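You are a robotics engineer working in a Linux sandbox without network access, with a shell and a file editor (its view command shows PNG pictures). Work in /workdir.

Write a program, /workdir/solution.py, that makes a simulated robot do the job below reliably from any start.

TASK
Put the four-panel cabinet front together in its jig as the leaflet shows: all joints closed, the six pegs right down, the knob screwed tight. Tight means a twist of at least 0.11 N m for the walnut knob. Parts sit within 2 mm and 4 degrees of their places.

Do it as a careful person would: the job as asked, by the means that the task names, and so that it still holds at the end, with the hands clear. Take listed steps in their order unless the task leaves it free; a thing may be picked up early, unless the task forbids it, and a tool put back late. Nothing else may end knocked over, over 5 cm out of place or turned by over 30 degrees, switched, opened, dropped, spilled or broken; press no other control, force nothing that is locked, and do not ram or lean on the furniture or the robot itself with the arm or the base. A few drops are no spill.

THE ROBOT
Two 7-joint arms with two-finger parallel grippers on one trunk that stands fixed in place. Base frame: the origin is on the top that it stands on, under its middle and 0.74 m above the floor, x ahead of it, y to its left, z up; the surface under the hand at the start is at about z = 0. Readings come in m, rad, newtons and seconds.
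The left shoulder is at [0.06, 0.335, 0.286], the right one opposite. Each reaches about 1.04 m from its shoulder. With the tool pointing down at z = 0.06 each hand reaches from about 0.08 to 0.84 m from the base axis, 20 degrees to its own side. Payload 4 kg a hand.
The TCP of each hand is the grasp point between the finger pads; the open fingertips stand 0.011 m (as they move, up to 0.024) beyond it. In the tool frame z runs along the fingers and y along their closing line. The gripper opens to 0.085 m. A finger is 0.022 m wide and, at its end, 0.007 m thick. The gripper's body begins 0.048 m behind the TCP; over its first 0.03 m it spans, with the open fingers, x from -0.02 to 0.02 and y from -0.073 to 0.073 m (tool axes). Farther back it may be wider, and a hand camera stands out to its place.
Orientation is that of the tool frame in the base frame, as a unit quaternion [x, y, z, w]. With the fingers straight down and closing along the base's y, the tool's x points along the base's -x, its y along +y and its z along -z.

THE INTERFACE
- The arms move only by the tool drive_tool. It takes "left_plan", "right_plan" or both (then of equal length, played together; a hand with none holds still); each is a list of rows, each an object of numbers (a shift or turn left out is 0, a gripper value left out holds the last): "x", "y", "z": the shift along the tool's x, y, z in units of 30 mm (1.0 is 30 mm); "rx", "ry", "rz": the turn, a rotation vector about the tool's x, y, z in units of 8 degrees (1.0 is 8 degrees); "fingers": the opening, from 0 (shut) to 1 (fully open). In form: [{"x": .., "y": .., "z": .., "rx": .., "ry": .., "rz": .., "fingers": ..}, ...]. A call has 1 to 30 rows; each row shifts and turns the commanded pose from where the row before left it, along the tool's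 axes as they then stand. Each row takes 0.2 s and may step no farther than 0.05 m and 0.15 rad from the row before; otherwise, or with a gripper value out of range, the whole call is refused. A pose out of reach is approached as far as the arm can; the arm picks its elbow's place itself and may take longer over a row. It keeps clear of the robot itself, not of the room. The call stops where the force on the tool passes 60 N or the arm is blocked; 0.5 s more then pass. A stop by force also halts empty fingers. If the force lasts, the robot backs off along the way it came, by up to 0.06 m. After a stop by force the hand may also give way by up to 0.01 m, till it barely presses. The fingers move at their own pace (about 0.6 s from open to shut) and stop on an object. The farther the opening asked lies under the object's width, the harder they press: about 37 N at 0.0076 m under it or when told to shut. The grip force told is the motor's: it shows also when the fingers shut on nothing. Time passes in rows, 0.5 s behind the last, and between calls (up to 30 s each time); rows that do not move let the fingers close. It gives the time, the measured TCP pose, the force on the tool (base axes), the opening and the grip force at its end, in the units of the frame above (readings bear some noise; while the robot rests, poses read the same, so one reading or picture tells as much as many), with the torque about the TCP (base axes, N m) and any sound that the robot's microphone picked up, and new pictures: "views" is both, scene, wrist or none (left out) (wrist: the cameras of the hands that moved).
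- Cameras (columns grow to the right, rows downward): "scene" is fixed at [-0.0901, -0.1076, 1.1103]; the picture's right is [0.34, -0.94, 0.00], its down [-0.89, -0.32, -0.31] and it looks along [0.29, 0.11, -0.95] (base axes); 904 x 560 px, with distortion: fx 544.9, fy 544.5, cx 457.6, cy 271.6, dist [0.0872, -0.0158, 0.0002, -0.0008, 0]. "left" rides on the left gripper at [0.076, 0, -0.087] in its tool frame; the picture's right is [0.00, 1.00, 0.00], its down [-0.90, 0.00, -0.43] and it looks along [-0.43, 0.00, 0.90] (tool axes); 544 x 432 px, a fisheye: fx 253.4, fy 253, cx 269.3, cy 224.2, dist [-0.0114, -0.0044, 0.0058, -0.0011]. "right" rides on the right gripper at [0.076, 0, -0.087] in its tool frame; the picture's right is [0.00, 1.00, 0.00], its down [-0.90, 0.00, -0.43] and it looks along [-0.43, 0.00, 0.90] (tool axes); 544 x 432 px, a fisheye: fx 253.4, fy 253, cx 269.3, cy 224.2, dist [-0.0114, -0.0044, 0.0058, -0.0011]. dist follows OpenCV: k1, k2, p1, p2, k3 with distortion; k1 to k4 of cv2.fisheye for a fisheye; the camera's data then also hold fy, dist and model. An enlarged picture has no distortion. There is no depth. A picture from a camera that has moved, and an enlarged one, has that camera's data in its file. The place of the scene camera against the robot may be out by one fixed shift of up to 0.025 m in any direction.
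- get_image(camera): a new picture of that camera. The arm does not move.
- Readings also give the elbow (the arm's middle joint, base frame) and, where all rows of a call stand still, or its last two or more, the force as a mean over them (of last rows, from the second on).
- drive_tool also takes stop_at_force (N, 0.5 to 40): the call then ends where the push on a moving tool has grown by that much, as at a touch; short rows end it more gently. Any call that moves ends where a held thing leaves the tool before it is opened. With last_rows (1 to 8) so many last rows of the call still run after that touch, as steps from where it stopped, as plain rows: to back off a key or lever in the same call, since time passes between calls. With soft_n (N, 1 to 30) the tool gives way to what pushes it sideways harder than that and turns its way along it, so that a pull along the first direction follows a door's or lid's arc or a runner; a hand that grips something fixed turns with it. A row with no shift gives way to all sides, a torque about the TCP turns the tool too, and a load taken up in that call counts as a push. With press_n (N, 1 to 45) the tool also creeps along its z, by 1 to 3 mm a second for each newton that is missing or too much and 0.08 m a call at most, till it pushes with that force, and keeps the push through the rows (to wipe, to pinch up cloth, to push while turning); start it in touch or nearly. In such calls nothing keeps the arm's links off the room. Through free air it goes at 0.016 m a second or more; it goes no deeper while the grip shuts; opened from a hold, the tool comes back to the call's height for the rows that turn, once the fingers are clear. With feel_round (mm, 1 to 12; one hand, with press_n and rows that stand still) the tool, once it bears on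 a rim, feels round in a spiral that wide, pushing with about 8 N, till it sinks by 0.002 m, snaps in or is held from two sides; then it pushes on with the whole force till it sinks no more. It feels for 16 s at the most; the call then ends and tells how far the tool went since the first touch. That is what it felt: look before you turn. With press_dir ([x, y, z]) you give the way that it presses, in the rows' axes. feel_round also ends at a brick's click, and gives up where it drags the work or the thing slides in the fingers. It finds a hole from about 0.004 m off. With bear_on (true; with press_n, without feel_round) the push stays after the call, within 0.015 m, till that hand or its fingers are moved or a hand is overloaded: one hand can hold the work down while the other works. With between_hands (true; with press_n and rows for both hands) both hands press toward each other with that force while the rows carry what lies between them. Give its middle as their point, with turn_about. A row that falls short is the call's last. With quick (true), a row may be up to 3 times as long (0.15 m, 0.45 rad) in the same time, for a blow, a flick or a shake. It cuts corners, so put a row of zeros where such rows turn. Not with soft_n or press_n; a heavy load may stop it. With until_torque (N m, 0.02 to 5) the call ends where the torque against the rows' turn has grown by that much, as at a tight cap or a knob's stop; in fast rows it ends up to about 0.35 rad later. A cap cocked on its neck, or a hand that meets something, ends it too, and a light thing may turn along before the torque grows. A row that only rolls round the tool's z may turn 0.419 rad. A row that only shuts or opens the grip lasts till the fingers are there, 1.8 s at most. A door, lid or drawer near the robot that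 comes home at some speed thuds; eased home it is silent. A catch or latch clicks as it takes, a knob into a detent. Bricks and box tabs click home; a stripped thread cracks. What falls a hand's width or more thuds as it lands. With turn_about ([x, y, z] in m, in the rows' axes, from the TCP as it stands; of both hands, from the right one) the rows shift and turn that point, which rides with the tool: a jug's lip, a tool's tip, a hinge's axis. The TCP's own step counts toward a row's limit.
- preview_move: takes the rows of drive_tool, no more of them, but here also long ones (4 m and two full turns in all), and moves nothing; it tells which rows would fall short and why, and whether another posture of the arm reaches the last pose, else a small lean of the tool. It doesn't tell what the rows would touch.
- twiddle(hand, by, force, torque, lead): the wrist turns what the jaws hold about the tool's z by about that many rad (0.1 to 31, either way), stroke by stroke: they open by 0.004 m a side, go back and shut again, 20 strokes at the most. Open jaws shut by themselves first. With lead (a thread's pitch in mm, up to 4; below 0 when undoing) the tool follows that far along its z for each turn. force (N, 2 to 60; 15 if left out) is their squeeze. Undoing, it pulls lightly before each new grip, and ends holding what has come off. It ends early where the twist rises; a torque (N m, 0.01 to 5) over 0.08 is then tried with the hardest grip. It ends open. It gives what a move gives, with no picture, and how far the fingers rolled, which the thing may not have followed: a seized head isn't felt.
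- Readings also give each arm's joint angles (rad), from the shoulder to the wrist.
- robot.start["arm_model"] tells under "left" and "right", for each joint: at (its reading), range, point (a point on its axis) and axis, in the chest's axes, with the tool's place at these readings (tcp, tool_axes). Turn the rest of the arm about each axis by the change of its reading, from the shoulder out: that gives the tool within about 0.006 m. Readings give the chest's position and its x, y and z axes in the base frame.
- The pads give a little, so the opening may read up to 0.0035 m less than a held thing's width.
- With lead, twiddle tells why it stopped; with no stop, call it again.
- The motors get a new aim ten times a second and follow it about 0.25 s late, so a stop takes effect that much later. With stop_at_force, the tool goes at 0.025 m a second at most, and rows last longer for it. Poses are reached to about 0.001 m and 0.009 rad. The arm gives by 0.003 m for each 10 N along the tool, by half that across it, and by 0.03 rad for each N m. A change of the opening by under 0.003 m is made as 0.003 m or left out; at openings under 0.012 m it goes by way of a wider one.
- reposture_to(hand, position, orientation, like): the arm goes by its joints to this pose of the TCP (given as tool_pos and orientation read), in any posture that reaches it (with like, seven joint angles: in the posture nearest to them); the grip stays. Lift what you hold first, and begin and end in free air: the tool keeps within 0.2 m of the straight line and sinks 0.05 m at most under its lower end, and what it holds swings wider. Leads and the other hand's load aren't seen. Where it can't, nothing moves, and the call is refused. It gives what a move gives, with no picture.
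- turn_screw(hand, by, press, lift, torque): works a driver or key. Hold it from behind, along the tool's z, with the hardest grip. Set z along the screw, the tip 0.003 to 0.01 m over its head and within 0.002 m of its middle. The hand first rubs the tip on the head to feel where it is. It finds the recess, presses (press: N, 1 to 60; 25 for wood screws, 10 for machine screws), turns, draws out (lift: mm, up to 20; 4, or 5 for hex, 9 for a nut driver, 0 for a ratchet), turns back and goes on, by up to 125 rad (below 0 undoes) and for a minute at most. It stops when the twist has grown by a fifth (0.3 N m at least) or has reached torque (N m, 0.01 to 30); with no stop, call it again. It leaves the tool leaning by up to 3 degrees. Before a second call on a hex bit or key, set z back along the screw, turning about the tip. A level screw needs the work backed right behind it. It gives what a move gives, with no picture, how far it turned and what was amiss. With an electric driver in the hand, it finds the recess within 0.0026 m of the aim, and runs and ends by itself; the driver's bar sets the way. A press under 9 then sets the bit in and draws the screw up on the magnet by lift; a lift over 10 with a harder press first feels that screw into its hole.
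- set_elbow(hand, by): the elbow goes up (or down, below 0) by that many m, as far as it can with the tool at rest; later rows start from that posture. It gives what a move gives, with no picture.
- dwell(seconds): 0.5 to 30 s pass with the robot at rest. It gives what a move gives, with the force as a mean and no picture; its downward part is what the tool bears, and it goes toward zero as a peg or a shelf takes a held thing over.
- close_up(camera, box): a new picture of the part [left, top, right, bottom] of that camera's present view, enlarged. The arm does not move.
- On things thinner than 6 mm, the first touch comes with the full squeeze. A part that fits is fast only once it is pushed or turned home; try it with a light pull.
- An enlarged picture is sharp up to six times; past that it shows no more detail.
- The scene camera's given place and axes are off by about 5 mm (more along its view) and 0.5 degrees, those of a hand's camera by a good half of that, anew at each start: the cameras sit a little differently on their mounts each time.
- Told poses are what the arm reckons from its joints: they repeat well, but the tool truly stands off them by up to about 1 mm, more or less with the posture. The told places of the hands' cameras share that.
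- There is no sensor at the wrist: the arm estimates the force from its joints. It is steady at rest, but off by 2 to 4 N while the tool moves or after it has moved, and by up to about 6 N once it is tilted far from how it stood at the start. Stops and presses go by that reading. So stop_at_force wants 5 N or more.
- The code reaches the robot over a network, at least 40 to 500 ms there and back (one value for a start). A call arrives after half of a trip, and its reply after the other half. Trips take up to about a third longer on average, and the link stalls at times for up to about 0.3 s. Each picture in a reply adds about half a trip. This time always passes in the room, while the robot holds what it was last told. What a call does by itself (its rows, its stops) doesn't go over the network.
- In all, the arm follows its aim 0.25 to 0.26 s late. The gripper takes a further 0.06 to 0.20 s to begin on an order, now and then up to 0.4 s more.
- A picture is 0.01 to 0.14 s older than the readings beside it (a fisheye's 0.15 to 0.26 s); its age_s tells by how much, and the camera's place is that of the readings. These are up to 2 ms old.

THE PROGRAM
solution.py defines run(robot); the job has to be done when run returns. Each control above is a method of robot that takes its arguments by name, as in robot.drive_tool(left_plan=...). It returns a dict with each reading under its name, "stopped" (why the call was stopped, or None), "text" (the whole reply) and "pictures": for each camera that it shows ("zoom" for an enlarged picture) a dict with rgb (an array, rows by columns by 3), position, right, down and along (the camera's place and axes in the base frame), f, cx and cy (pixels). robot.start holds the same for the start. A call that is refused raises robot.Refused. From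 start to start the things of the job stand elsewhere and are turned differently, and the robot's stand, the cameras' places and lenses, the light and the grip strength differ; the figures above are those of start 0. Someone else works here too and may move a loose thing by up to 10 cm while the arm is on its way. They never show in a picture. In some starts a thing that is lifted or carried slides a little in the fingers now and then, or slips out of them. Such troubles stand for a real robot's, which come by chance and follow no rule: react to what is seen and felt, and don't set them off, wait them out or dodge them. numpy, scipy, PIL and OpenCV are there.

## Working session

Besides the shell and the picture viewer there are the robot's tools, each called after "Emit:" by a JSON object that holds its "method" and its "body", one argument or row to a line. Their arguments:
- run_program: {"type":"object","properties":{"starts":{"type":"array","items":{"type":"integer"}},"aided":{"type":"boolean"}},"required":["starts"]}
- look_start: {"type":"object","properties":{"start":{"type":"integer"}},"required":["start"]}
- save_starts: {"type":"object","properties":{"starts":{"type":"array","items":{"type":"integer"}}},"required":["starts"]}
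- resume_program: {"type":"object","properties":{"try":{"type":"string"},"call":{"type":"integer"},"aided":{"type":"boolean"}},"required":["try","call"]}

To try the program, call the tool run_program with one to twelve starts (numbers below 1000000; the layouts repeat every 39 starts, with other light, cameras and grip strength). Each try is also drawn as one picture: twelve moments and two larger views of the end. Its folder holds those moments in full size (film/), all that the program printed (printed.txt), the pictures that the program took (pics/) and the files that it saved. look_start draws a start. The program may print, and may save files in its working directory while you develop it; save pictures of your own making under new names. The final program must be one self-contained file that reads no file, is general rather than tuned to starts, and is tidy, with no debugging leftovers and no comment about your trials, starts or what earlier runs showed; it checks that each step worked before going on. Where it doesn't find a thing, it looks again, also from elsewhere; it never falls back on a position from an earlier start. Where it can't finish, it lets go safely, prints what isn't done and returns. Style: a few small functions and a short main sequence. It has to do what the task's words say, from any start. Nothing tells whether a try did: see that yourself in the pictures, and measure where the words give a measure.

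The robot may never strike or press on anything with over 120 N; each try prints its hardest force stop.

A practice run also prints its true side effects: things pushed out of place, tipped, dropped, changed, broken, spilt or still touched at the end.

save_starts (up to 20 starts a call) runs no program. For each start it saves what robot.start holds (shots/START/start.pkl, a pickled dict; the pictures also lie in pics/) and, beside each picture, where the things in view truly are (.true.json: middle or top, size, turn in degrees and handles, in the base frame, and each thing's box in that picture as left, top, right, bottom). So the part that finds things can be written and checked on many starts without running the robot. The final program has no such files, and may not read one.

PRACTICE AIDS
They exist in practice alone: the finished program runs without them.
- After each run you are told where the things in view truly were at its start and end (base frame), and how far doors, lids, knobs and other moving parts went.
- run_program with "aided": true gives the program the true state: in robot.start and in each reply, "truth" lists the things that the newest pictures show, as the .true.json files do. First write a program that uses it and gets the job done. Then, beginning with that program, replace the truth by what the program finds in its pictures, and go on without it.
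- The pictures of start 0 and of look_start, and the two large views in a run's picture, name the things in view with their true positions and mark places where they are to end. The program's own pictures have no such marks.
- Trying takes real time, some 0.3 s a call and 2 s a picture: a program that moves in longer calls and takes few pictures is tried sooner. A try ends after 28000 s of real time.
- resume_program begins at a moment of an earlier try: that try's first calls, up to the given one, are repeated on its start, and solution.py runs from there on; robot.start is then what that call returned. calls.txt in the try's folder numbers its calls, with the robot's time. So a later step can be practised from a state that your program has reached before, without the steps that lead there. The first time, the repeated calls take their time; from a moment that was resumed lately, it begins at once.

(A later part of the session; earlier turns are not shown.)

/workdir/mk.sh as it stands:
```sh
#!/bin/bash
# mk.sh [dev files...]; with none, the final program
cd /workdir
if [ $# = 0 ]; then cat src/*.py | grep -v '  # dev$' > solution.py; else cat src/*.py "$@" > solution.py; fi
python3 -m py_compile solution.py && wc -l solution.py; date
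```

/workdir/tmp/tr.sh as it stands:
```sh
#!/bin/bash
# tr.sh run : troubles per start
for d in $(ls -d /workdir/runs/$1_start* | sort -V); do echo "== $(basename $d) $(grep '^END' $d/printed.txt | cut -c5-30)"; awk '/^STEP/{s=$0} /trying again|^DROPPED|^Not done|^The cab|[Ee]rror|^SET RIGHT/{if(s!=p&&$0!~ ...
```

```bash
cd /workdir; tmp/tr.sh 031 | cut -c1-200; grep -h "fingers 0.0\|PATCHES\|RECT\|MEASURE.*fallen\|DROPPED\|again" runs/031_start751/printed.txt | cut -c1-220 | sed -n 4,75p
```

```text
== 031_start751 clock 839.5 calls 372 cpu 
 [install call 49 clock 105.7 plain stile 0]
    the plain stile slipped out of the fingers
    the fallen stile slipped out of the fingers
x2    SET RIGHT stile
 [spoil call 153 clock 364.3]
    the peg slipped out of the fingers
    DROPPED ON PURPOSE laid at [462.73 122.01   0.  ]
 [drive_peg call 188 clock 440.8]
    the fallen peg slipped out of the fingers
 [spoil call 233 clock 548.1]
    DROPPED ON PURPOSE
    the peg dropped
    DROPPED ON PURPOSE laid at [ 507.18 -117.96    0.  ]
 [spoil call 296 clock 682.8]
    DROPPED ON PURPOSE
    the peg dropped
    DROPPED ON PURPOSE laid at [218.88 -58.2    0.  ]
 [drive_peg call 328 clock 745.4]
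    the fallen peg slipped out of the fingers
    The cabinet front is together.
== 031_start764 clock 560.3 calls 281 cpu 
 [spoil call 89 clock 180.3]
    DROPPED ON PURPOSE
    the peg dropped
    DROPPED ON PURPOSE laid at [462.99 -58.28   0.  ]
 [spoil call 150 clock 305.1]
    DROPPED ON PURPOSE
    the peg dropped
    DROPPED ON PURPOSE laid at [ 514.58 -118.46    0.  ]
 [spoil call 211 clock 419.9]
    DROPPED ON PURPOSE
    the peg dropped
    DROPPED ON PURPOSE laid at [218.99 -57.41   0.  ]
    The cabinet front is together.
  MEASURE v33 fallen stile  True moved [-0.26  0.88] -0.1 jig [95.97 22.47] 94.4 | plain stile off [-1.22  0.43] 179.4 z [0.012, 0.044] tilt 90
    82  192.5 l fingers 0.0 err [-0.14  0.2   0.34] w 20.0 F [1.  0.  1.7] 
the fallen stile slipped out of the fingers; trying again
  MEASURE v35 fallen stile  False moved [0. 0.] 0.0 jig [40.16 -7.91] 172.0 | plain stile off [-12.  -4.] 179.0 z [0.012, 0.053] tilt 176
    95  225.8 l fingers 0.0 err [-0.7  0.2 -0.4] w 32.0 F [1.8 1.9 0.6] 
   109  252.5 l fingers 0.0 err [-0.06 -0.08  0.22] w 32.0 F [ 0.5 -0.4  0.8] 
   117  279.3 r fingers 0.0 err [ 1.49 -0.32  0.2 ] w 32.0 F [-2.3 -0.8  1.4] 
   133  319.3 r fingers 0.0 err [-0.2  -0.21  0.1 ] w 32.0 F [0.4 1.2 0.5] 
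   144  347.3 r fingers 0.0 err [ 0.51  0.17 -0.  ] w 32.0 F [0.1 0.1 2. ] 
   158  374.9 r fingers 0.0 err [ 0.3  -0.42  0.65] w 8.0 F [1.3 1.2 1.1] 
the peg slipped out of the fingers; trying again
PATCHES 150 [(np.int64(169), array([118.,   9.]))]
PATCHES 45 [(np.int64(254), array([118.,   9.]))]
RECT (118.59436798095703, 9.41308879852295) 40.26092529296875 6.305927753448486 14.036238670349121
  MEASURE v52 fallen peg  True moved [-0.87  0.5 ] -0.5 jig [-193.1    8.2] 13.4 | draw peg off [-0.28 -0.08] 89.5 z [-0.001, 0.009] tilt 90
   174  414.0 l fingers 0.0 err [0.38 0.03 0.68] w 42.1 F [ 0.3 -1.7  2. ] 
DROPPED ON PURPOSE laid at [462.73 122.01   0.  ]
PATCHES 150 [(np.int64(302), array([464., 122.])), (np.int64(24), array([318., 264.])), (np.int64(18), array([333., 264.])), (np.int64(15), array([358., 262.])), (np.int64(14), array([346., 263.])), (np.int64(10), array(
PATCHES 45 [(np.int64(276), array([465., 121.]))]
RECT (465.336669921875, 121.32954406738281) 41.0 6.0 90.0
  MEASURE v58 fallen peg  True moved [ 1.3 -0.2] 0.0 jig [155.91 119.12] 90.0 | draw peg off [-0.36 -0.87] 90.0 z [-0.001, 0.009] tilt 90
   194  458.4 l fingers 0.0 err [ 0.36 -0.23  0.18] w 42.1 F [-0.1  0.8 -0.6] 
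the fallen peg slipped out of the fingers; trying again
PATCHES 150 [(np.int64(134), array([184.,  -3.])), (np.int64(3), array([ 88., 130.]))]
PATCHES 45 [(np.int64(230), array([184.,  -3.]))]
RECT (183.60816955566406, -2.550161361694336) 5.984753131866455 40.112091064453125 4.085616588592529
  MEASURE v63 fallen peg  True moved [-1.   -0.07] 0.0 jig [-128.22   -4.39] 94.0 | draw peg off [-1.39 -0.62] -89.9 z [-0.001, 0.009] tilt 90
   210  491.5 r fingers 0.0 err [0.46 0.24 0.15] w 8.0 F [1.  0.5 1.1] 
  MEASURE v64 fallen peg  True moved [ 0.  -1.7] 0.0 jig [-120.    -1.7] 90.0 | draw peg off [-0.17 -1.92] -90.0 z [-0.001, 0.009] tilt 90
   220  510.9 r fingers 0.0 err [ 0.57 -0.01 -0.11] w 8.0 F [1.4 0.6 2. ] 
   238  555.8 r fingers 0.0 err [-0.03  0.26  0.35] w 8.0 F [ 0.  -0.2  0.8] 
DROPPED ON PURPOSE
the peg dropped; trying again
PATCHES 150 [(np.int64(123), array([175.,  33.])), (np.int64(4), array([ 88., 130.]))]
PATCHES 45 [(np.int64(229), array([175.,  33.]))]
RECT (174.46417236328125, 33.51994323730469) 5.942250728607178 39.367408752441406 21.801406860351562
  MEASURE v72 fallen peg  True moved [-0.26  0.65] 0.0 jig [-136.6   32.4] 111.8 | draw peg off [-0.8  -0.83] 89.8 z [-0.001, 0.009] tilt 90
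   254  588.3 r fingers 0.0 err [0.02 0.66 0.25] w 8.0 F [-0.2  0.1  1.3] 
DROPPED ON PURPOSE laid at [ 507.18 -117.96    0.  ]
PATCHES 150 [(np.int64(226), array([ 394., -236.])), (np.int64(224), array([ 506., -119.]))]
PATCHES 45 []
PATCHES 45 [(np.int64(273), array([ 506., -119.]))]
RECT (505.6599426269531, -119.11898803710938) 40.0 6.0 90.0
  MEASURE v78 fallen peg  True moved [ 0.  -0.2] -0.5 jig [ 194.73 -121.36] 89.4 | draw peg off [-0.34 -0.32] 89.5 z [0.0, 0.008] tilt 90
   273  625.7 r fingers 0.0 err [-0.68  0.42  0.15] w 8.0 F [ 0.5 -0.3  1.1] 
  MEASURE v79 fallen peg  True moved [-1.8 -3.1] 0.0 jig [-121.8   -3.1] 90.0 | draw peg off [ 0.03 -3.32] -90.0 z [-0.001, 0.009] tilt 90
   283  646.4 r fingers 0.0 err [-0.33  0.29  0.09] w 8.0 F [ 1.9 -0.5  2. ] 
   301  691.1 r fingers 0.0 err [-0.25  0.21 -0.15] w 8.0 F [ 1.1 -0.1  1.3] 
DROPPED ON PURPOSE
the peg dropped; trying again
PATCHES 150 [(np.int64(55), array([180.,  17.])), (np.int64(1), array([ 88., 129.]))]
PATCHES 45 [(np.int64(224), array([173.,  23.]))]
RECT (172.24224853515625, 23.043067932128906) 5.934603691101074 39.199615478515625 51.3401985168457
  MEASURE v87 fallen peg  True moved [0.55 0.72] 0.5 jig [-138.02   21.99] 141.8 | draw peg off [-0.21 -0.24] -90.1 z [0.0, 0.008] tilt 90
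   317  725.0 r fingers 0.0 err [0.27 0.42 0.18] w 42.1 F [ 0.5 -0.1  1.4] 
DROPPED ON PURPOSE laid at [218.88 -58.2    0.  ]
PATCHES 150 [(np.int64(184), array([216., -57.]))]
PATCHES 45 [(np.int64(234), array([215., -57.]))]
RECT (215.39053344726562, -57.251060485839844) 39.0 5.0 90.0
  MEASURE v92 fallen peg  True moved [0.5 0. ] 0.0 jig [-94.99 -59.05] 90.0 | draw peg off [-0.11 -0.25] -90.0 z [-0.002, 0.01] tilt 90
   333  757.0 r fingers 0.0 err [ 0.21 -0.55 -0.32] w 42.1 F [0.5 0.9 1.2] 
  MEASURE v93 fallen peg  True moved [ 2.8 -2.9] 0.0 jig [-117.2   -2.9] 90.0 | draw peg off [-0.37 -3.12] 90.0 z [0.0, 0.008] tilt 90
   343  776.1 r fingers 0.0 err [ 0.77  0.09 -0.01] w 8.0 F [0.5 1.9 1.6] 
the fallen peg slipped out of the fingers; trying again
PATCHES 150 [(np.int64(27), array([208.,  64.]))]
PATCHES 45 [(np.int64(38), array([209.,  64.]))]
RECT (208.87777709960938, 64.5999984741211) 6.0 6.0 90.0
   359  804.5 r fingers 0.0 err [ 0.06 -0.03  0.45] w 8.0 F [1.1 0.2 0.6] 
```

```bash
cd /workdir; ./mk.sh dev_log.py; cp -r src tmp/src_032; rm -f runs/030*/views.pkl; df -h /workdir | tail -1
```

```text
1908 solution.py
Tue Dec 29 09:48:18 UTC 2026
/dev/vda        252G  3.5G   78G   5% /
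```

Emit:
{"method": "run_program", "body": {
  "starts": [780,781,782,783,784,785,786,787,788,789,790,791],
  "aided": true
}}

```text
start 780: the program ran to its end; ended at 1153 s after 465 calls; force stops 0; side effects: none; picture: runs/032_start780/film.png
truly, at the start (base frame, m): plain stile middle [0.487, 0.14, 0.01], turned -94.0 degrees; knob stile middle [0.589, 0.383, 0.014], turned -107.0 degrees; end rail middle [0.263, 0.485, 0.01], turned -107.0 degrees; double-grooved rail middle [0.178, 0.229, 0.01], turned 155.0 degrees; end rail middle [0.392, 0.544, 0.01], turned 0.0 degrees; muntin bar middle [0.409, -0.178, 0.01], turned -93.0 degrees; raised panel middle [0.346, -0.189, 0.01], turned -95.0 degrees; raised panel middle [0.178, -0.073, 0.01], turned -84.0 degrees; muntin bar middle [0.126, -0.21, 0.01], turned -138.0 degrees; raised panel middle [0.337, -0.306, 0.01], turned -103.0 degrees; raised panel middle [0.238, -0.32, 0.01], turned -124.0 degrees; draw peg middle [0.468, -0.176, 0.029], turned -93.0 degrees; draw peg middle [0.467, -0.21, 0.029], turned -93.0 degrees; draw peg middle [0.465, -0.245, 0.029], turned -93.0 degrees; draw peg middle [0.463, -0.28, 0.029], turned -93.0 degrees; draw peg middle [0.461, -0.315, 0.029], turned -93.0 degrees
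truly, at the end (base frame, m): plain stile middle [0.422, 0.052, 0.022], turned -90.0 degrees; knob stile middle [0.285, 0.051, 0.026], turned 90.0 degrees; end rail middle [0.353, -0.063, 0.022], turned 90.0 degrees; double-grooved rail middle [0.354, 0.051, 0.022], turned 90.0 degrees; end rail middle [0.354, 0.165, 0.022], turned -90.0 degrees; muntin bar middle [0.353, 0.109, 0.022], turned -90.0 degrees; raised panel middle [0.384, -0.005, 0.022], turned -90.0 degrees; raised panel middle [0.384, 0.109, 0.022], turned -90.0 degrees; muntin bar middle [0.353, -0.005, 0.022], turned 90.0 degrees; raised panel middle [0.321, 0.108, 0.022], turned -90.0 degrees; raised panel middle [0.321, -0.006, 0.022], turned -90.0 degrees; draw peg middle [0.416, -0.063, 0.035], turned -103.0 degrees; draw peg middle [0.416, 0.051, 0.035], turned -56.0 degrees; draw peg middle [0.416, 0.166, 0.035], turned -34.0 degrees; draw peg middle [0.291, 0.165, 0.035], turned -34.0 degrees; draw peg middle [0.291, 0.051, 0.035], turned -33.0 degrees

start 781: the program ran to its end; ended at 1069 s after 471 calls; force stops 0; side effects: none; picture: runs/032_start781/film.png
truly, at the start (base frame, m): plain stile middle [0.488, 0.078, 0.01], turned -91.0 degrees; knob stile middle [0.185, 0.206, 0.014], turned -2.0 degrees; end rail middle [0.318, 0.312, 0.01], turned -89.0 degrees; double-grooved rail middle [0.487, 0.374, 0.01], turned 150.0 degrees; end rail middle [0.319, 0.435, 0.01], turned 166.0 degrees; muntin bar middle [0.483, -0.487, 0.01], turned -38.0 degrees; raised panel middle [0.346, -0.244, 0.01], turned -94.0 degrees; raised panel middle [0.144, -0.175, 0.01], turned -62.0 degrees; muntin bar middle [0.303, -0.53, 0.01], turned -141.0 degrees;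 raised panel middle [0.341, -0.358, 0.01], turned -99.0 degrees; raised panel middle [0.199, -0.396, 0.01], turned -76.0 degrees; draw peg middle [0.421, -0.204, 0.029], turned -89.0 degrees; draw peg middle [0.422, -0.239, 0.029], turned -89.0 degrees; draw peg middle [0.422, -0.274, 0.029], turned -89.0 degrees; draw peg middle [0.423, -0.309, 0.029], turned -89.0 degrees; draw peg middle [0.423, -0.344, 0.029], turned -89.0 degrees
truly, at the end (base frame, m): plain stile middle [0.422, 0.002, 0.022], turned -90.0 degrees; knob stile middle [0.285, 0.002, 0.026], turned 90.0 degrees; end rail middle [0.353, 0.116, 0.022], turned -90.0 degrees; double-grooved rail middle [0.353, 0.002, 0.022], turned 90.0 degrees; end rail middle [0.353, -0.112, 0.022], turned 90.0 degrees; muntin bar middle [0.353, 0.059, 0.022], turned 90.0 degrees; raised panel middle [0.384, 0.059, 0.022], turned -90.0 degrees; raised panel middle [0.321, 0.06, 0.022], turned -90.0 degrees; muntin bar middle [0.353, -0.054, 0.022], turned -90.0 degrees; raised panel middle [0.384, -0.054, 0.022], turned -90.0 degrees; raised panel middle [0.321, -0.054, 0.022], turned -90.0 degrees; draw peg middle [0.416, -0.112, 0.035], turned -79.0 degrees; draw peg middle [0.416, 0.002, 0.035], turned -57.0 degrees; draw peg middle [0.416, 0.115, 0.035], turned -34.0 degrees; draw peg middle [0.29, 0.116, 0.035], turned -34.0 degrees; draw peg middle [0.291, 0.002, 0.035], turned -34.0 degrees

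start 782: the program ran to its end; ended at 1090 s after 452 calls; force stops 0; side effects: none; picture: runs/032_start782/film.png
truly, at the start (base frame, m): plain stile middle [0.187, 0.135, 0.01], turned -163.0 degrees; knob stile middle [0.504, 0.203, 0.014], turned -179.0 degrees; end rail middle [0.485, 0.325, 0.01], turned -152.0 degrees; double-grooved rail middle [0.426, 0.141, 0.01], turned -99.0 degrees; end rail middle [0.251, 0.321, 0.01], turned -12.0 degrees; muntin bar middle [0.487, -0.605, 0.01], turned -96.0 degrees; raised panel middle [0.326, -0.323, 0.01], turned -87.0 degrees; raised panel middle [0.207, -0.341, 0.01], turned -68.0 degrees; muntin bar middle [0.22, -0.562, 0.01], turned 24.0 degrees; raised panel middle [0.333, -0.455, 0.01], turned -87.0 degrees; raised panel middle [0.228, -0.466, 0.01], turned -98.0 degrees; draw peg middle [0.409, -0.329, 0.029], turned -90.0 degrees; draw peg middle [0.409, -0.364, 0.029], turned -90.0 degrees; draw peg middle [0.409, -0.399, 0.029], turned -90.0 degrees; draw peg middle [0.409, -0.434, 0.029], turned -90.0 degrees; draw peg middle [0.409, -0.469, 0.029], turned -90.0 degrees
truly, at the end (base frame, m): plain stile middle [0.422, -0.098, 0.022], turned -90.0 degrees; knob stile middle [0.285, -0.098, 0.026], turned 90.0 degrees; end rail middle [0.354, 0.016, 0.022], turned -90.0 degrees; double-grooved rail middle [0.353, -0.098, 0.022], turned -90.0 degrees; end rail middle [0.353, -0.212, 0.022], turned 90.0 degrees; muntin bar middle [0.354, -0.155, 0.022], turned -90.0 degrees; raised panel middle [0.385, -0.155, 0.022], turned 90.0 degrees; raised panel middle [0.321, -0.155, 0.022], turned 90.0 degrees; muntin bar middle [0.353, -0.042, 0.022], turned 90.0 degrees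; raised panel middle [0.385, -0.041, 0.022], turned 90.0 degrees; raised panel middle [0.321, -0.042, 0.022], turned 90.0 degrees; draw peg middle [0.416, -0.212, 0.035], turned -56.0 degrees; draw peg middle [0.416, -0.098, 0.035], turned -57.0 degrees; draw peg middle [0.417, 0.016, 0.035], turned -57.0 degrees; draw peg middle [0.29, 0.015, 0.035], turned 11.0 degrees; draw peg middle [0.29, -0.099, 0.035], turned 13.0 degrees

start 783: the program ran to its end; ended at 1060 s after 461 calls; force stops 0; side effects: none; picture: runs/032_start783/film.png
truly, at the start (base frame, m): plain stile middle [0.296, 0.304, 0.01], turned 3.0 degrees; knob stile middle [0.28, 0.365, 0.014], turned 0.0 degrees; end rail middle [0.331, 0.449, 0.01], turned 90.0 degrees; double-grooved rail middle [0.496, 0.572, 0.01], turned 156.0 degrees; end rail middle [0.197, 0.536, 0.01], turned -166.0 degrees; muntin bar middle [0.135, -0.074, 0.01], turned -109.0 degrees; raised panel middle [0.332, -0.127, 0.01], turned -87.0 degrees; raised panel middle [0.258, -0.132, 0.01], turned -93.0 degrees; muntin bar middle [0.291, -0.415, 0.01], turned 122.0 degrees; raised panel middle [0.336, -0.269, 0.01], turned -89.0 degrees; raised panel middle [0.233, -0.303, 0.01], turned -91.0 degrees; draw peg middle [0.435, -0.155, 0.029], turned -98.0 degrees; draw peg middle [0.431, -0.19, 0.029], turned -98.0 degrees; draw peg middle [0.426, -0.224, 0.029], turned -98.0 degrees; draw peg middle [0.421, -0.259, 0.029], turned -98.0 degrees; draw peg middle [0.416, -0.294, 0.029], turned -98.0 degrees
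truly, at the end (base frame, m): plain stile middle [0.422, 0.102, 0.022], turned -90.0 degrees; knob stile middle [0.285, 0.101, 0.026], turned 90.0 degrees; end rail middle [0.354, 0.215, 0.022], turned -90.0 degrees; double-grooved rail middle [0.354, 0.101, 0.022], turned 90.0 degrees; end rail middle [0.353, -0.012, 0.022], turned 90.0 degrees; muntin bar middle [0.353, 0.158, 0.022], turned -90.0 degrees; raised panel middle [0.384, 0.045, 0.022], turned -90.0 degrees; raised panel middle [0.384, 0.159, 0.022], turned -90.0 degrees; muntin bar middle [0.353, 0.044, 0.022], turned 90.0 degrees; raised panel middle [0.321, 0.158, 0.022], turned -90.0 degrees; raised panel middle [0.321, 0.044, 0.022], turned -90.0 degrees; draw peg middle [0.416, -0.012, 0.035], turned -101.0 degrees; draw peg middle [0.416, 0.102, 0.035], turned -56.0 degrees; draw peg middle [0.417, 0.215, 0.035], turned -56.0 degrees; draw peg middle [0.291, 0.215, 0.035], turned -56.0 degrees; draw peg middle [0.291, 0.101, 0.035], turned -33.0 degrees

start 784: the program ran to its end; ended at 1252 s after 495 calls; force stops 0; side effects: none; picture: runs/032_start784/film.png
truly, at the start (base frame, m): plain stile middle [0.381, 0.099, 0.01], turned 0.0 degrees; knob stile middle [0.429, 0.177, 0.014], turned -2.0 degrees; end rail middle [0.185, 0.214, 0.01], turned -118.0 degrees; double-grooved rail middle [0.527, 0.316, 0.01], turned -39.0 degrees; end rail middle [0.319, 0.389, 0.01], turned 22.0 degrees; muntin bar middle [0.54, -0.372, 0.01], turned 45.0 degrees; raised panel middle [0.338, -0.342, 0.01], turned -84.0 degrees; raised panel middle [0.202, -0.345, 0.01], turned -97.0 degrees; muntin bar middle [0.509, -0.595, 0.01], turned -25.0 degrees; raised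 panel middle [0.337, -0.463, 0.01], turned -90.0 degrees; raised panel middle [0.183, -0.478, 0.01], turned -95.0 degrees; draw peg middle [0.427, -0.317, 0.029], turned -92.0 degrees; draw peg middle [0.426, -0.352, 0.029], turned -92.0 degrees; draw peg middle [0.425, -0.387, 0.029], turned -92.0 degrees; draw peg middle [0.424, -0.422, 0.029], turned -92.0 degrees; draw peg middle [0.423, -0.457, 0.029], turned -92.0 degrees
truly, at the end (base frame, m): plain stile middle [0.422, -0.098, 0.022], turned -90.0 degrees; knob stile middle [0.285, -0.098, 0.026], turned 90.0 degrees; end rail middle [0.353, -0.212, 0.022], turned 90.0 degrees; double-grooved rail middle [0.353, -0.098, 0.022], turned -90.0 degrees; end rail middle [0.353, 0.015, 0.022], turned -90.0 degrees; muntin bar middle [0.353, -0.155, 0.022], turned -90.0 degrees; raised panel middle [0.384, -0.155, 0.022], turned 90.0 degrees; raised panel middle [0.321, -0.156, 0.022], turned -90.0 degrees; muntin bar middle [0.353, -0.041, 0.022], turned 90.0 degrees; raised panel middle [0.384, -0.041, 0.022], turned 90.0 degrees; raised panel middle [0.321, -0.042, 0.022], turned 90.0 degrees; draw peg middle [0.416, -0.212, 0.035], turned -79.0 degrees; draw peg middle [0.416, -0.098, 0.035], turned -56.0 degrees; draw peg middle [0.416, 0.016, 0.035], turned -56.0 degrees; draw peg middle [0.29, 0.015, 0.035], turned -33.0 degrees; draw peg middle [0.29, -0.098, 0.035], turned 11.0 degrees

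start 785: the program ran to its end; ended at 1115 s after 470 calls; force stops 0; side effects: none; picture: runs/032_start785/film.png
truly, at the start (base frame, m): plain stile middle [0.34, 0.223, 0.01], turned -1.0 degrees; knob stile middle [0.391, 0.281, 0.014], turned -2.0 degrees; end rail middle [0.305, 0.363, 0.01], turned -88.0 degrees; double-grooved rail middle [0.408, 0.445, 0.01], turned -89.0 degrees; end rail middle [0.163, 0.408, 0.01], turned 170.0 degrees; muntin bar middle [0.583, -0.471, 0.01], turned -163.0 degrees; raised panel middle [0.346, -0.252, 0.01], turned -83.0 degrees; raised panel middle [0.146, -0.143, 0.01], turned -67.0 degrees; muntin bar middle [0.459, -0.466, 0.01], turned -148.0 degrees; raised panel middle [0.327, -0.366, 0.01], turned -89.0 degrees; raised panel middle [0.22, -0.4, 0.01], turned -127.0 degrees; draw peg middle [0.467, -0.204, 0.029], turned -96.0 degrees; draw peg middle [0.463, -0.238, 0.029], turned -96.0 degrees; draw peg middle [0.459, -0.273, 0.029], turned -96.0 degrees; draw peg middle [0.456, -0.308, 0.029], turned -96.0 degrees; draw peg middle [0.452, -0.343, 0.029], turned -96.0 degrees
truly, at the end (base frame, m): plain stile middle [0.422, 0.002, 0.022], turned -90.0 degrees; knob stile middle [0.285, 0.002, 0.026], turned 90.0 degrees; end rail middle [0.353, 0.116, 0.022], turned -90.0 degrees; double-grooved rail middle [0.353, 0.002, 0.022], turned -90.0 degrees; end rail middle [0.353, -0.112, 0.022], turned 90.0 degrees; muntin bar middle [0.353, -0.055, 0.022], turned -90.0 degrees; raised panel middle [0.384, -0.055, 0.022], turned -90.0 degrees; raised panel middle [0.321, 0.059, 0.022], turned -90.0 degrees; muntin bar middle [0.353, 0.059, 0.022], turned -90.0 degrees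; raised panel middle [0.384, 0.059, 0.022], turned 90.0 degrees; raised panel middle [0.321, -0.055, 0.022], turned -90.0 degrees; draw peg middle [0.417, -0.112, 0.035], turned -104.0 degrees; draw peg middle [0.417, 0.002, 0.035], turned -90.0 degrees; draw peg middle [0.417, 0.116, 0.035], turned -33.0 degrees; draw peg middle [0.291, 0.116, 0.035], turned -33.0 degrees; draw peg middle [0.29, 0.002, 0.035], turned -34.0 degrees

start 786: the program ran to its end; ended at 1157 s after 521 calls; force stops 0; side effects: none; picture: runs/032_start786/film.png
truly, at the start (base frame, m): plain stile middle [0.361, 0.236, 0.01], turned 9.0 degrees; knob stile middle [0.295, 0.329, 0.014], turned 2.0 degrees; end rail middle [0.251, 0.504, 0.01], turned 102.0 degrees; double-grooved rail middle [0.552, 0.403, 0.01], turned 162.0 degrees; end rail middle [0.222, 0.421, 0.01], turned -74.0 degrees; muntin bar middle [0.404, -0.258, 0.01], turned -86.0 degrees; raised panel middle [0.343, -0.246, 0.01], turned -92.0 degrees; raised panel middle [0.166, -0.248, 0.01], turned -119.0 degrees; muntin bar middle [0.597, -0.394, 0.01], turned -111.0 degrees; raised panel middle [0.337, -0.356, 0.01], turned -90.0 degrees; raised panel middle [0.205, -0.393, 0.01], turned -94.0 degrees; draw peg middle [0.455, -0.213, 0.029], turned -90.0 degrees; draw peg middle [0.455, -0.248, 0.029], turned -90.0 degrees; draw peg middle [0.455, -0.283, 0.029], turned -90.0 degrees; draw peg middle [0.455, -0.318, 0.029], turned -90.0 degrees; draw peg middle [0.455, -0.353, 0.029], turned -90.0 degrees
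truly, at the end (base frame, m): plain stile middle [0.422, 0.002, 0.022], turned -90.0 degrees; knob stile middle [0.285, 0.002, 0.026], turned 90.0 degrees; end rail middle [0.354, 0.116, 0.022], turned -90.0 degrees; double-grooved rail middle [0.353, 0.002, 0.022], turned 90.0 degrees; end rail middle [0.353, -0.112, 0.022], turned 90.0 degrees; muntin bar middle [0.353, 0.059, 0.022], turned -90.0 degrees; raised panel middle [0.385, 0.059, 0.022], turned -91.0 degrees; raised panel middle [0.321, 0.058, 0.022], turned -90.0 degrees; muntin bar middle [0.353, -0.055, 0.022], turned 90.0 degrees; raised panel middle [0.384, -0.055, 0.022], turned -90.0 degrees; raised panel middle [0.321, -0.055, 0.022], turned -90.0 degrees; draw peg middle [0.417, -0.112, 0.035], turned -79.0 degrees; draw peg middle [0.416, 0.002, 0.035], turned -56.0 degrees; draw peg middle [0.416, 0.116, 0.035], turned 56.0 degrees; draw peg middle [0.29, 0.116, 0.035], turned -35.0 degrees; draw peg middle [0.29, 0.002, 0.035], turned 15.0 degrees

start 787: the program ran to its end; ended at 1086 s after 483 calls; force stops 0; side effects: none; picture: runs/032_start787/film.png
truly, at the start (base frame, m): plain stile middle [0.391, 0.202, 0.01], turned -1.0 degrees; knob stile middle [0.411, 0.274, 0.014], turned -1.0 degrees; end rail middle [0.178, 0.466, 0.01], turned 103.0 degrees; double-grooved rail middle [0.576, 0.365, 0.01], turned 123.0 degrees; end rail middle [0.442, 0.411, 0.01], turned 178.0 degrees; muntin bar middle [0.12, -0.034, 0.01], turned -11.0 degrees; raised panel middle [0.403, -0.23, 0.01], turned -74.0 degrees; raised panel middle [0.166, -0.248, 0.01], turned -82.0 degrees; muntin bar middle [0.649, -0.345, 0.01], turned -144.0 degrees; raised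 panel middle [0.357, -0.362, 0.01], turned -100.0 degrees; raised panel middle [0.19, -0.374, 0.01], turned -113.0 degrees; draw peg middle [0.499, -0.117, 0.029], turned -96.0 degrees; draw peg middle [0.495, -0.151, 0.029], turned -96.0 degrees; draw peg middle [0.491, -0.186, 0.029], turned -96.0 degrees; draw peg middle [0.487, -0.221, 0.029], turned -96.0 degrees; draw peg middle [0.484, -0.256, 0.029], turned -96.0 degrees
truly, at the end (base frame, m): plain stile middle [0.422, 0.002, 0.022], turned -90.0 degrees; knob stile middle [0.285, 0.002, 0.026], turned 90.0 degrees; end rail middle [0.353, -0.112, 0.022], turned 90.0 degrees; double-grooved rail middle [0.353, 0.002, 0.022], turned 90.0 degrees; end rail middle [0.354, 0.116, 0.022], turned -90.0 degrees; muntin bar middle [0.353, 0.059, 0.022], turned 90.0 degrees; raised panel middle [0.384, -0.055, 0.022], turned 90.0 degrees; raised panel middle [0.321, 0.058, 0.022], turned -90.0 degrees; muntin bar middle [0.353, -0.055, 0.022], turned -90.0 degrees; raised panel middle [0.385, 0.059, 0.022], turned -91.0 degrees; raised panel middle [0.321, -0.055, 0.022], turned -90.0 degrees; draw peg middle [0.417, -0.112, 0.035], turned -101.0 degrees; draw peg middle [0.416, 0.002, 0.035], turned -91.0 degrees; draw peg middle [0.416, 0.116, 0.035], turned -58.0 degrees; draw peg middle [0.291, 0.116, 0.035], turned -55.0 degrees; draw peg middle [0.291, 0.002, 0.035], turned -56.0 degrees

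start 788: the program ran to its end; ended at 1033 s after 454 calls; force stops 0; side effects: none; picture: runs/032_start788/film.png
truly, at the start (base frame, m): plain stile middle [0.329, 0.298, 0.01], turned 0.0 degrees; knob stile middle [0.298, 0.366, 0.014], turned 179.0 degrees; end rail middle [0.131, 0.442, 0.01], turned -104.0 degrees; double-grooved rail middle [0.571, 0.429, 0.01], turned 88.0 degrees; end rail middle [0.418, 0.573, 0.01], turned -71.0 degrees; muntin bar middle [0.168, -0.031, 0.01], turned 120.0 degrees; raised panel middle [0.325, -0.147, 0.01], turned -95.0 degrees; raised panel middle [0.165, -0.141, 0.01], turned -88.0 degrees; muntin bar middle [0.45, -0.365, 0.01], turned 7.0 degrees; raised panel middle [0.335, -0.269, 0.01], turned -89.0 degrees; raised panel middle [0.171, -0.284, 0.01], turned -94.0 degrees; draw peg middle [0.424, -0.138, 0.029], turned -68.0 degrees; draw peg middle [0.437, -0.171, 0.029], turned -68.0 degrees; draw peg middle [0.45, -0.203, 0.029], turned -68.0 degrees; draw peg middle [0.464, -0.235, 0.029], turned -68.0 degrees; draw peg middle [0.477, -0.268, 0.029], turned -68.0 degrees
truly, at the end (base frame, m): plain stile middle [0.422, 0.102, 0.022], turned -90.0 degrees; knob stile middle [0.285, 0.101, 0.026], turned 90.0 degrees; end rail middle [0.353, -0.012, 0.022], turned 90.0 degrees; double-grooved rail middle [0.354, 0.102, 0.022], turned 90.0 degrees; end rail middle [0.354, 0.216, 0.022], turned -90.0 degrees; muntin bar middle [0.353, 0.159, 0.022], turned 90.0 degrees; raised panel middle [0.384, 0.045, 0.022], turned -90.0 degrees; raised panel middle [0.385, 0.159, 0.022], turned -90.0 degrees; muntin bar middle [0.353, 0.045, 0.022], turned 90.0 degrees; raised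 panel middle [0.321, 0.158, 0.022], turned -90.0 degrees; raised panel middle [0.321, 0.045, 0.022], turned -90.0 degrees; draw peg middle [0.417, -0.012, 0.035], turned -56.0 degrees; draw peg middle [0.417, 0.102, 0.035], turned 2.0 degrees; draw peg middle [0.417, 0.216, 0.035], turned -36.0 degrees; draw peg middle [0.291, 0.216, 0.035], turned -35.0 degrees; draw peg middle [0.291, 0.102, 0.035], turned -33.0 degrees

start 789: the program ran to its end; ended at 1106 s after 456 calls; force stops 0; side effects: none; picture: runs/032_start789/film.png
truly, at the start (base frame, m): plain stile middle [0.36, 0.103, 0.01], turned 1.0 degrees; knob stile middle [0.358, 0.172, 0.014], turned 2.0 degrees; end rail middle [0.117, 0.207, 0.01], turned -122.0 degrees; double-grooved rail middle [0.483, 0.262, 0.01], turned -99.0 degrees; end rail middle [0.274, 0.357, 0.01], turned 86.0 degrees; muntin bar middle [0.405, -0.324, 0.01], turned -98.0 degrees; raised panel middle [0.341, -0.349, 0.01], turned -88.0 degrees; raised panel middle [0.117, -0.223, 0.01], turned -102.0 degrees; muntin bar middle [0.616, -0.404, 0.01], turned -106.0 degrees; raised panel middle [0.327, -0.468, 0.01], turned -83.0 degrees; raised panel middle [0.218, -0.473, 0.01], turned -90.0 degrees; draw peg middle [0.47, -0.312, 0.029], turned -91.0 degrees; draw peg middle [0.469, -0.347, 0.029], turned -91.0 degrees; draw peg middle [0.469, -0.382, 0.029], turned -91.0 degrees; draw peg middle [0.468, -0.417, 0.029], turned -91.0 degrees; draw peg middle [0.467, -0.452, 0.029], turned -91.0 degrees
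truly, at the end (base frame, m): plain stile middle [0.422, -0.098, 0.022], turned -90.0 degrees; knob stile middle [0.285, -0.098, 0.026], turned 90.0 degrees; end rail middle [0.353, -0.212, 0.022], turned 90.0 degrees; double-grooved rail middle [0.353, -0.098, 0.022], turned -90.0 degrees; end rail middle [0.353, 0.016, 0.022], turned -90.0 degrees; muntin bar middle [0.353, -0.041, 0.022], turned -91.0 degrees; raised panel middle [0.384, -0.155, 0.022], turned 90.0 degrees; raised panel middle [0.321, -0.155, 0.022], turned -90.0 degrees; muntin bar middle [0.353, -0.155, 0.022], turned -90.0 degrees; raised panel middle [0.385, -0.041, 0.022], turned 89.0 degrees; raised panel middle [0.321, -0.041, 0.022], turned 90.0 degrees; draw peg middle [0.416, -0.212, 0.035], turned -56.0 degrees; draw peg middle [0.416, -0.098, 0.035], turned -58.0 degrees; draw peg middle [0.416, 0.016, 0.035], turned -57.0 degrees; draw peg middle [0.29, 0.016, 0.035], turned -34.0 degrees; draw peg middle [0.29, -0.099, 0.035], turned 2.0 degrees

start 790: the program ran to its end; ended at 1373 s after 574 calls; force stops 0; side effects: none; picture: runs/032_start790/film.png
truly, at the start (base frame, m): plain stile middle [0.372, 0.206, 0.01], turned -2.0 degrees; knob stile middle [0.374, 0.273, 0.014], turned -3.0 degrees; end rail middle [0.088, 0.186, 0.01], turned -176.0 degrees; double-grooved rail middle [0.214, 0.448, 0.01], turned -11.0 degrees; end rail middle [0.646, 0.379, 0.01], turned 118.0 degrees; muntin bar middle [0.183, -0.23, 0.01], turned -100.0 degrees; raised panel middle [0.389, -0.234, 0.01], turned -72.0 degrees; raised panel middle [0.278, -0.238, 0.01], turned -99.0 degrees; muntin bar middle [0.422, -0.352, 0.01], turned -89.0 degrees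; raised panel middle [0.346, -0.355, 0.01], turned -91.0 degrees; raised panel middle [0.24, -0.366, 0.01], turned -102.0 degrees; draw peg middle [0.496, -0.165, 0.029], turned -97.0 degrees; draw peg middle [0.492, -0.2, 0.029], turned -97.0 degrees; draw peg middle [0.488, -0.234, 0.029], turned -97.0 degrees; draw peg middle [0.483, -0.269, 0.029], turned -97.0 degrees; draw peg middle [0.479, -0.304, 0.029], turned -97.0 degrees
truly, at the end (base frame, m): plain stile middle [0.422, 0.002, 0.022], turned -90.0 degrees; knob stile middle [0.285, 0.001, 0.026], turned 90.0 degrees; end rail middle [0.354, 0.116, 0.022], turned -90.0 degrees; double-grooved rail middle [0.353, 0.002, 0.022], turned -90.0 degrees; end rail middle [0.353, -0.112, 0.022], turned 90.0 degrees; muntin bar middle [0.353, -0.055, 0.022], turned -90.0 degrees; raised panel middle [0.384, -0.055, 0.022], turned 90.0 degrees; raised panel middle [0.321, 0.058, 0.022], turned -90.0 degrees; muntin bar middle [0.353, 0.059, 0.022], turned 90.0 degrees; raised panel middle [0.384, 0.059, 0.022], turned 90.0 degrees; raised panel middle [0.321, -0.055, 0.022], turned -90.0 degrees; draw peg middle [0.416, -0.112, 0.035], turned -79.0 degrees; draw peg middle [0.416, 0.002, 0.035], turned -84.0 degrees; draw peg middle [0.416, 0.116, 0.035], turned -56.0 degrees; draw peg middle [0.291, 0.115, 0.035], turned -55.0 degrees; draw peg middle [0.291, 0.001, 0.035], turned -33.0 degrees

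start 791: the program ran to its end; ended at 1226 s after 475 calls; force stops 0; side effects: none; picture: runs/032_start791/film.png
truly, at the start (base frame, m): plain stile middle [0.373, 0.3, 0.01], turned 0.0 degrees; knob stile middle [0.358, 0.38, 0.014], turned -2.0 degrees; end rail middle [0.303, 0.442, 0.01], turned -90.0 degrees; double-grooved rail middle [0.532, 0.486, 0.01], turned 50.0 degrees; end rail middle [0.239, 0.542, 0.01], turned 141.0 degrees; muntin bar middle [0.492, 0.005, 0.01], turned -70.0 degrees; raised panel middle [0.331, -0.137, 0.01], turned -87.0 degrees; raised panel middle [0.122, -0.057, 0.01], turned -82.0 degrees; muntin bar middle [0.381, -0.412, 0.01], turned 174.0 degrees; raised panel middle [0.348, -0.262, 0.01], turned -75.0 degrees; raised panel middle [0.122, -0.181, 0.01], turned -94.0 degrees; draw peg middle [0.441, -0.097, 0.029], turned -86.0 degrees; draw peg middle [0.444, -0.132, 0.029], turned -86.0 degrees; draw peg middle [0.446, -0.167, 0.029], turned -86.0 degrees; draw peg middle [0.448, -0.202, 0.029], turned -86.0 degrees; draw peg middle [0.451, -0.237, 0.029], turned -86.0 degrees
truly, at the end (base frame, m): plain stile middle [0.422, 0.102, 0.022], turned -90.0 degrees; knob stile middle [0.285, 0.102, 0.026], turned 90.0 degrees; end rail middle [0.354, 0.216, 0.022], turned -90.0 degrees; double-grooved rail middle [0.354, 0.102, 0.022], turned 90.0 degrees; end rail middle [0.353, -0.012, 0.022], turned 90.0 degrees; muntin bar middle [0.353, 0.159, 0.022], turned -90.0 degrees; raised panel middle [0.384, 0.045, 0.022], turned -90.0 degrees; raised panel middle [0.384, 0.159, 0.022], turned -90.0 degrees; muntin bar middle [0.353, 0.045, 0.022], turned -90.0 degrees; raised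 panel middle [0.321, 0.159, 0.022], turned 90.0 degrees; raised panel middle [0.321, 0.045, 0.022], turned -90.0 degrees; draw peg middle [0.416, -0.012, 0.035], turned -58.0 degrees; draw peg middle [0.416, 0.101, 0.035], turned -57.0 degrees; draw peg middle [0.417, 0.216, 0.035], turned -56.0 degrees; draw peg middle [0.291, 0.216, 0.035], turned -34.0 degrees; draw peg middle [0.291, 0.102, 0.035], turned -33.0 degrees
```

```bash
cd /workdir; tmp/tr.sh 032 | cut -c1-200; grep -h "KNOB height\|TOP knob" runs/032*/printed.txt | cut -c1-160; grep -h -o "dq [0-9.]*" runs/032*/printed.txt | awk '$2>.1' | sort | uniq -c
```

```text
== 032_start780 clock 1153.2 calls 465 cpu
    The cabinet front is together.
== 032_start781 clock 1068.7 calls 471 cpu
 [install call 269 clock 521.1 panel -57]
    the panel slipped out of the fingers
    The cabinet front is together.
== 032_start782 clock 1090.1 calls 452 cpu
    The cabinet front is together.
== 032_start783 clock 1059.6 calls 461 cpu
    The cabinet front is together.
== 032_start784 clock 1252.2 calls 495 cpu
 [install call 130 clock 299.2 end rail -114]
    the end rail was not between the fingers
 [install call 276 clock 628.7 panel 57]
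    the panel slipped out of the fingers
    The cabinet front is together.
== 032_start785 clock 1115.2 calls 470 cpu
 [install call 125 clock 250.4 end rail -114]
    the end rail slipped out of the fingers
    The cabinet front is together.
== 032_start786 clock 1157.4 calls 521 cpu
 [install call 174 clock 348.1 panel -57]
    the panel or something else was in the way of the fingers
 [install call 286 clock 561.1 panel -57]
    the panel slipped out of the fingers
 [drive_peg call 384 clock 746.9]
    the peg slipped out of the fingers
    The cabinet front is together.
== 032_start787 clock 1085.7 calls 483 cpu
 [install call 87 clock 178.3 middle rail 0]
    the middle rail was not between the fingers
    the middle rail slipped out of the fingers
    The cabinet front is together.
== 032_start788 clock 1032.5 calls 454 cpu
    The cabinet front is together.
== 032_start789 clock 1105.7 calls 456 cpu
    The cabinet front is together.
== 032_start790 clock 1372.7 calls 574 cpu
 [install call 50 clock 96.3 plain stile 0]
    the plain stile slipped out of the fingers
    the stile is not where it was seen
x2    SET RIGHT stile
    the plain stile slipped out of the fingers
 [install call 180 clock 384.6 end rail 114]
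    the end rail slipped out of the fingers
 [install call 217 clock 472.6 end rail -114]
    the end rail had to be drawn clear
 [install call 403 clock 869.9 knob stile 0]
    the knob stile slipped out of the fingers
    The cabinet front is together.
== 032_start791 clock 1225.6 calls 475 cpu
 [install call 121 clock 265.3 end rail -114]
    the end rail was not between the fingers
    The cabinet front is together.
KNOB height 3.8951009784854307 
KNOB height 1.6951009784854278 
KNOB height 1.2951009784854222 the twist at the wrist rose to the torque asked for
TOP knob -1.9286476162744322
KNOB height 4.597384630677425 
KNOB height 5.197384630677433 
KNOB height 4.597384630677425 the twist at the wrist rose to the torque asked for
TOP knob 0.27363603591757624
KNOB height 2.70264954537744 
KNOB height 1.0026495453774373 
KNOB height 0.6026495453774459 the twist at the wrist rose to the torque asked for
TOP knob -0.42109904938243403
KNOB height 4.191006935490336 
KNOB height 2.29100693549033 
KNOB height 1.79100693549033 the twist at the wrist rose to the torque asked for
TOP knob -0.7327416592695215
KNOB height 3.893324716685669 
KNOB height 4.79332471668566 
KNOB height 3.493324716685663 the twist at the wrist rose to the torque asked for
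TOP knob -1.0304238780742168
KNOB height 5.389886445102604 
KNOB height 5.089886445102593 
KNOB height 5.089886445102593 the twist at the wrist rose to the torque asked for
TOP knob -1.2338621496572557
KNOB height 4.901477398966691 
KNOB height 5.201477398966688 
KNOB height 6.101477398966679 the twist at the wrist rose to the torque asked for
TOP knob -1.1222711957931892
KNOB height 4.0989703884699225 
KNOB height 2.398970388469934 
KNOB height 3.2989703884699253 the twist at the wrist rose to the torque asked for
TOP knob -0.8247782062899489
KNOB height 5.3958162824769715 
KNOB height 4.09581628247696 
KNOB height 3.59581628247696 the twist at the wrist rose to the torque asked for
TOP knob -1.1279323122828941
KNOB height 3.2943752890337095 
KNOB height 1.394375289033718 
KNOB height 1.0943752890337066 the twist at the wrist rose to the torque asked for
TOP knob -0.42937330572615906
KNOB height 4.684188762487523 
KNOB height 3.784188762487517 
KNOB height 4.684188762487523 the twist at the wrist rose to the torque asked for
TOP knob -1.03955983227236
KNOB height 4.180759901400194 
KNOB height 2.1807599014001937 
KNOB height 1.9807599014001909 the twist at the wrist rose to the torque asked for
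TOP knob -1.042988693359689
      1 dq 0.11
      3 dq 0.12
      1 dq 0.13
      1 dq 0.14
      1 dq 0.16
      1 dq 0.82
      1 dq 1.30
      1 dq 1.39
      1 dq 1.49
```

View /workdir/runs/032_start790/film.png

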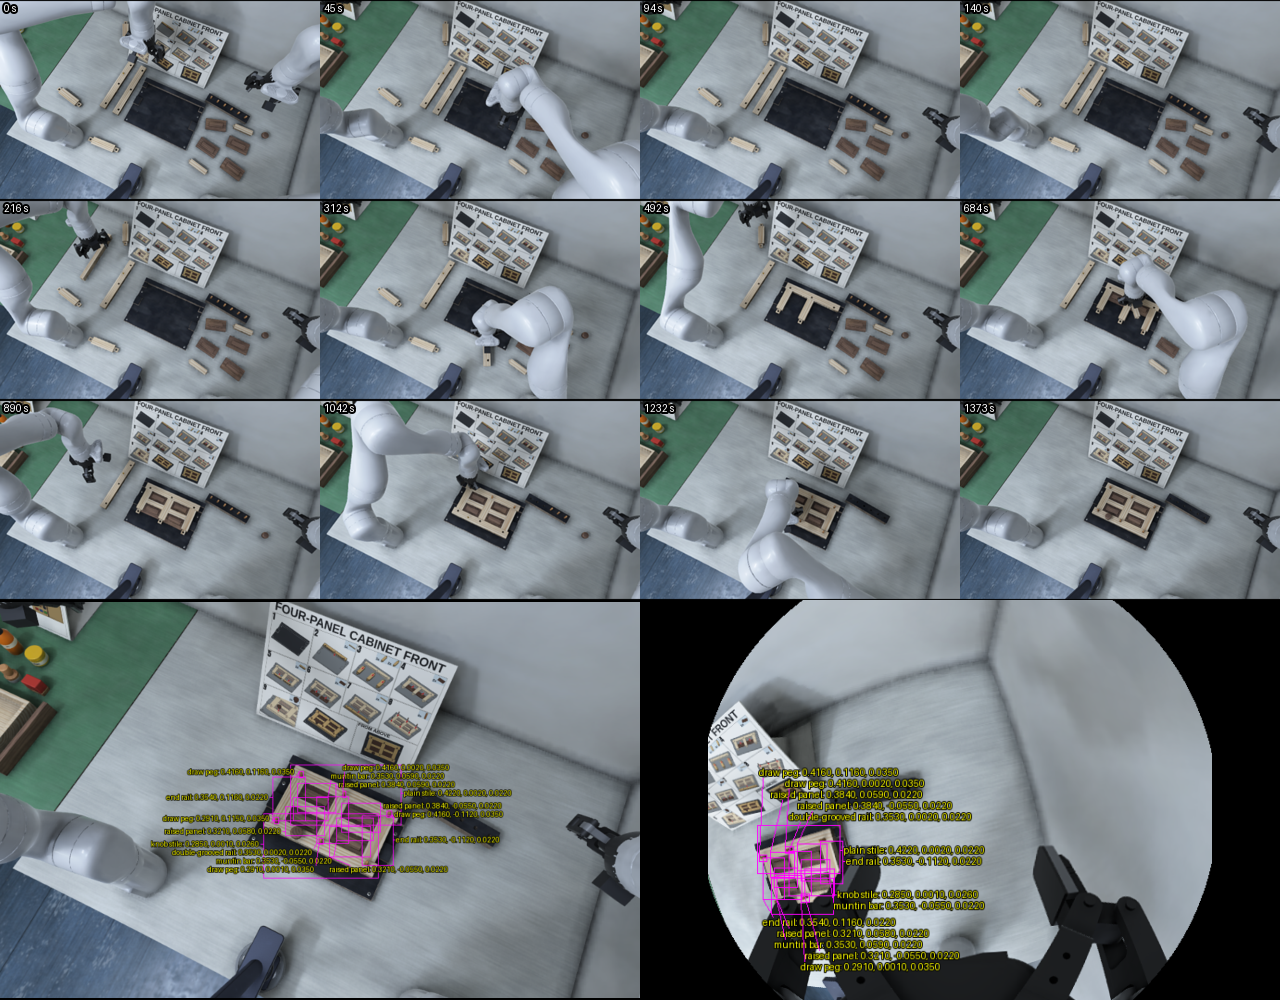

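```bash
cd /workdir; grep -B2 -A2 -E "dq (0\.[5-9]|1\.)" runs/032*/printed.txt | cut -c10-230; grep -h "TEXT" runs/032_start786/printed.txt | cut -c1-600
```

```text
start781/printed.txt-   275  532.0 l go        bring     n 5 to [ 192. -369.  124.] err [-0.4   0.06  0.33] [ 1.  2. -0.] dq 0.02 w 52.8 F [ 0.7 -1.4 -0.3] 
start781/printed.txt-   SOUND None clock: 534.3 | left_tool_pos: [0.234, -0.342, 0.3532] | left_orientation: [-0.496, 0.821, -0.283, 0.016] | left_force: [2.1, -2.0, -0.5] | left_ft_torque: [0.33, -0.02, -0.12] | left_wid
start781/printed.txt:   276  534.3 l move      travel    n18 to [246.2 -26.7 136. ] err [ -12.21 -315.32  217.23] [-386. -433. -470.] dq 0.82 w 0.0 F [ 2.1 -2.  -0.5] stopped in row 8 (left hand): the held thing left the 
start781/printed.txt-   277  536.4 l let_go    clear_han n 4 to [ 211.3 -308.8  441.3] err [-0.19  0.6   0.49] [-2.  3. -3.] dq 0.01 w 84.8 F [ 0.3 -3.  -0.7] 
start781/printed.txt-the panel slipped out of the fingers; trying again

start784/printed.txt-   282  644.0 r fingers 0.0 err [-0.05  0.63  0.5 ] w 52.6 F [-1.7  0.5  2.6] 
start784/printed.txt-   283  645.8 r go        bring     n 5 to [ 180.9 -491.   119.8] err [-0.12  0.77  0.73] [ 3. -6.  1.] dq 0.01 w 52.6 F [-0.9  0.7  0.3] 
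start784/printed.txt:   284  647.9 r move      travel    n27 to [246.3 -28.7 131.8] err [  12.73 -412.52  -10.77] [   17.    -3. -2463.] dq 1.39 w 7.9 F [-1.1 -0.1 -2.2] stopped in row 7 (right hand): the held thing left 
start784/printed.txt-   285  650.5 r let_go    clear_han n 4 to [ 277.8 -465.7  214.3] err [0.22 0.48 0.04] [-4. -5.  4.] dq 0.01 w 85.3 F [-2.4 -0.1  0.5] 
start784/printed.txt-the panel slipped out of the fingers; trying again

start786/printed.txt-   294  582.4 l go        bring     n 5 to [ 209.9 -325.9  119.8] err [-0.49  0.48  0.03] [-2. -0. -6.] dq 0.01 w 52.8 F [-1.6 -0.6 -1.1] 
start786/printed.txt-   SOUND None clock: 586.1 | left_tool_pos: [0.2197, -0.2264, 0.1871] | left_orientation: [0.998, -0.051, -0.024, 0.0] | left_force: [0.5, -0.2, -2.0] | left_ft_torque: [0.05, 0.21, 0.04] | left_width
start786/printed.txt:   295  586.1 l move      travel    n29 to [ 246.  -122.8  131.8] err [ -26.3  -103.56   55.34] [-317. -283. 1449.] dq 1.30 w 0.0 F [ 0.5 -0.2 -2. ] stopped in row 15 (left hand): the held thing left 
start786/printed.txt-   296  588.2 l let_go    clear_han n 4 to [ 223.2 -226.6  287. ] err [-0.25  0.08 -0.01] [-2. -2. -2.] dq 0.01 w 85.2 F [-0.5 -0.8  0.5] 
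start786/printed.txt-the panel slipped out of the fingers; trying again

start790/printed.txt-   129  287.8 r fingers 0.0 err [ 0.08  0.19 -0.9 ] w 32.0 F [ 0.6 -0.1  2.2] 
start790/printed.txt-   130  289.7 r go        bring     n 5 to [151.9   2.  126.7] err [ 0.18 -0.11 -0.  ] [ 0. -0.  3.] dq 0.02 w 32.0 F [ 1.4 -0.6 -0.4] 
start790/printed.txt:   131  292.3 r move      travel    n32 to [381.4   1.4 138.7] err [-163.9    17.34   -8.81] [  12.   -2. 2179.] dq 1.49 w 0.0 F [0.9 0.7 0.5] stopped in row 10 (right hand): the held thing left the t
start790/printed.txt-   132  294.7 r let_go    clear_han n 4 to [218.1  18.3 229.9] err [-0.4   0.03  0.1 ] [-3.  1.  2.] dq 0.01 w 84.8 F [ 0.  -0.3  1.2] 
start790/printed.txt-the plain stile slipped out of the fingers; trying again
   TEXT 1018.3 fingers rolled: 16.232 | strokes: 6
   TEXT 1090.4 fingers rolled: 15.708 | strokes: 6
   TEXT 1129.8 fingers rolled: 5.62 | strokes: 4 | stopped: the twist at the wrist rose to the torque asked for
```

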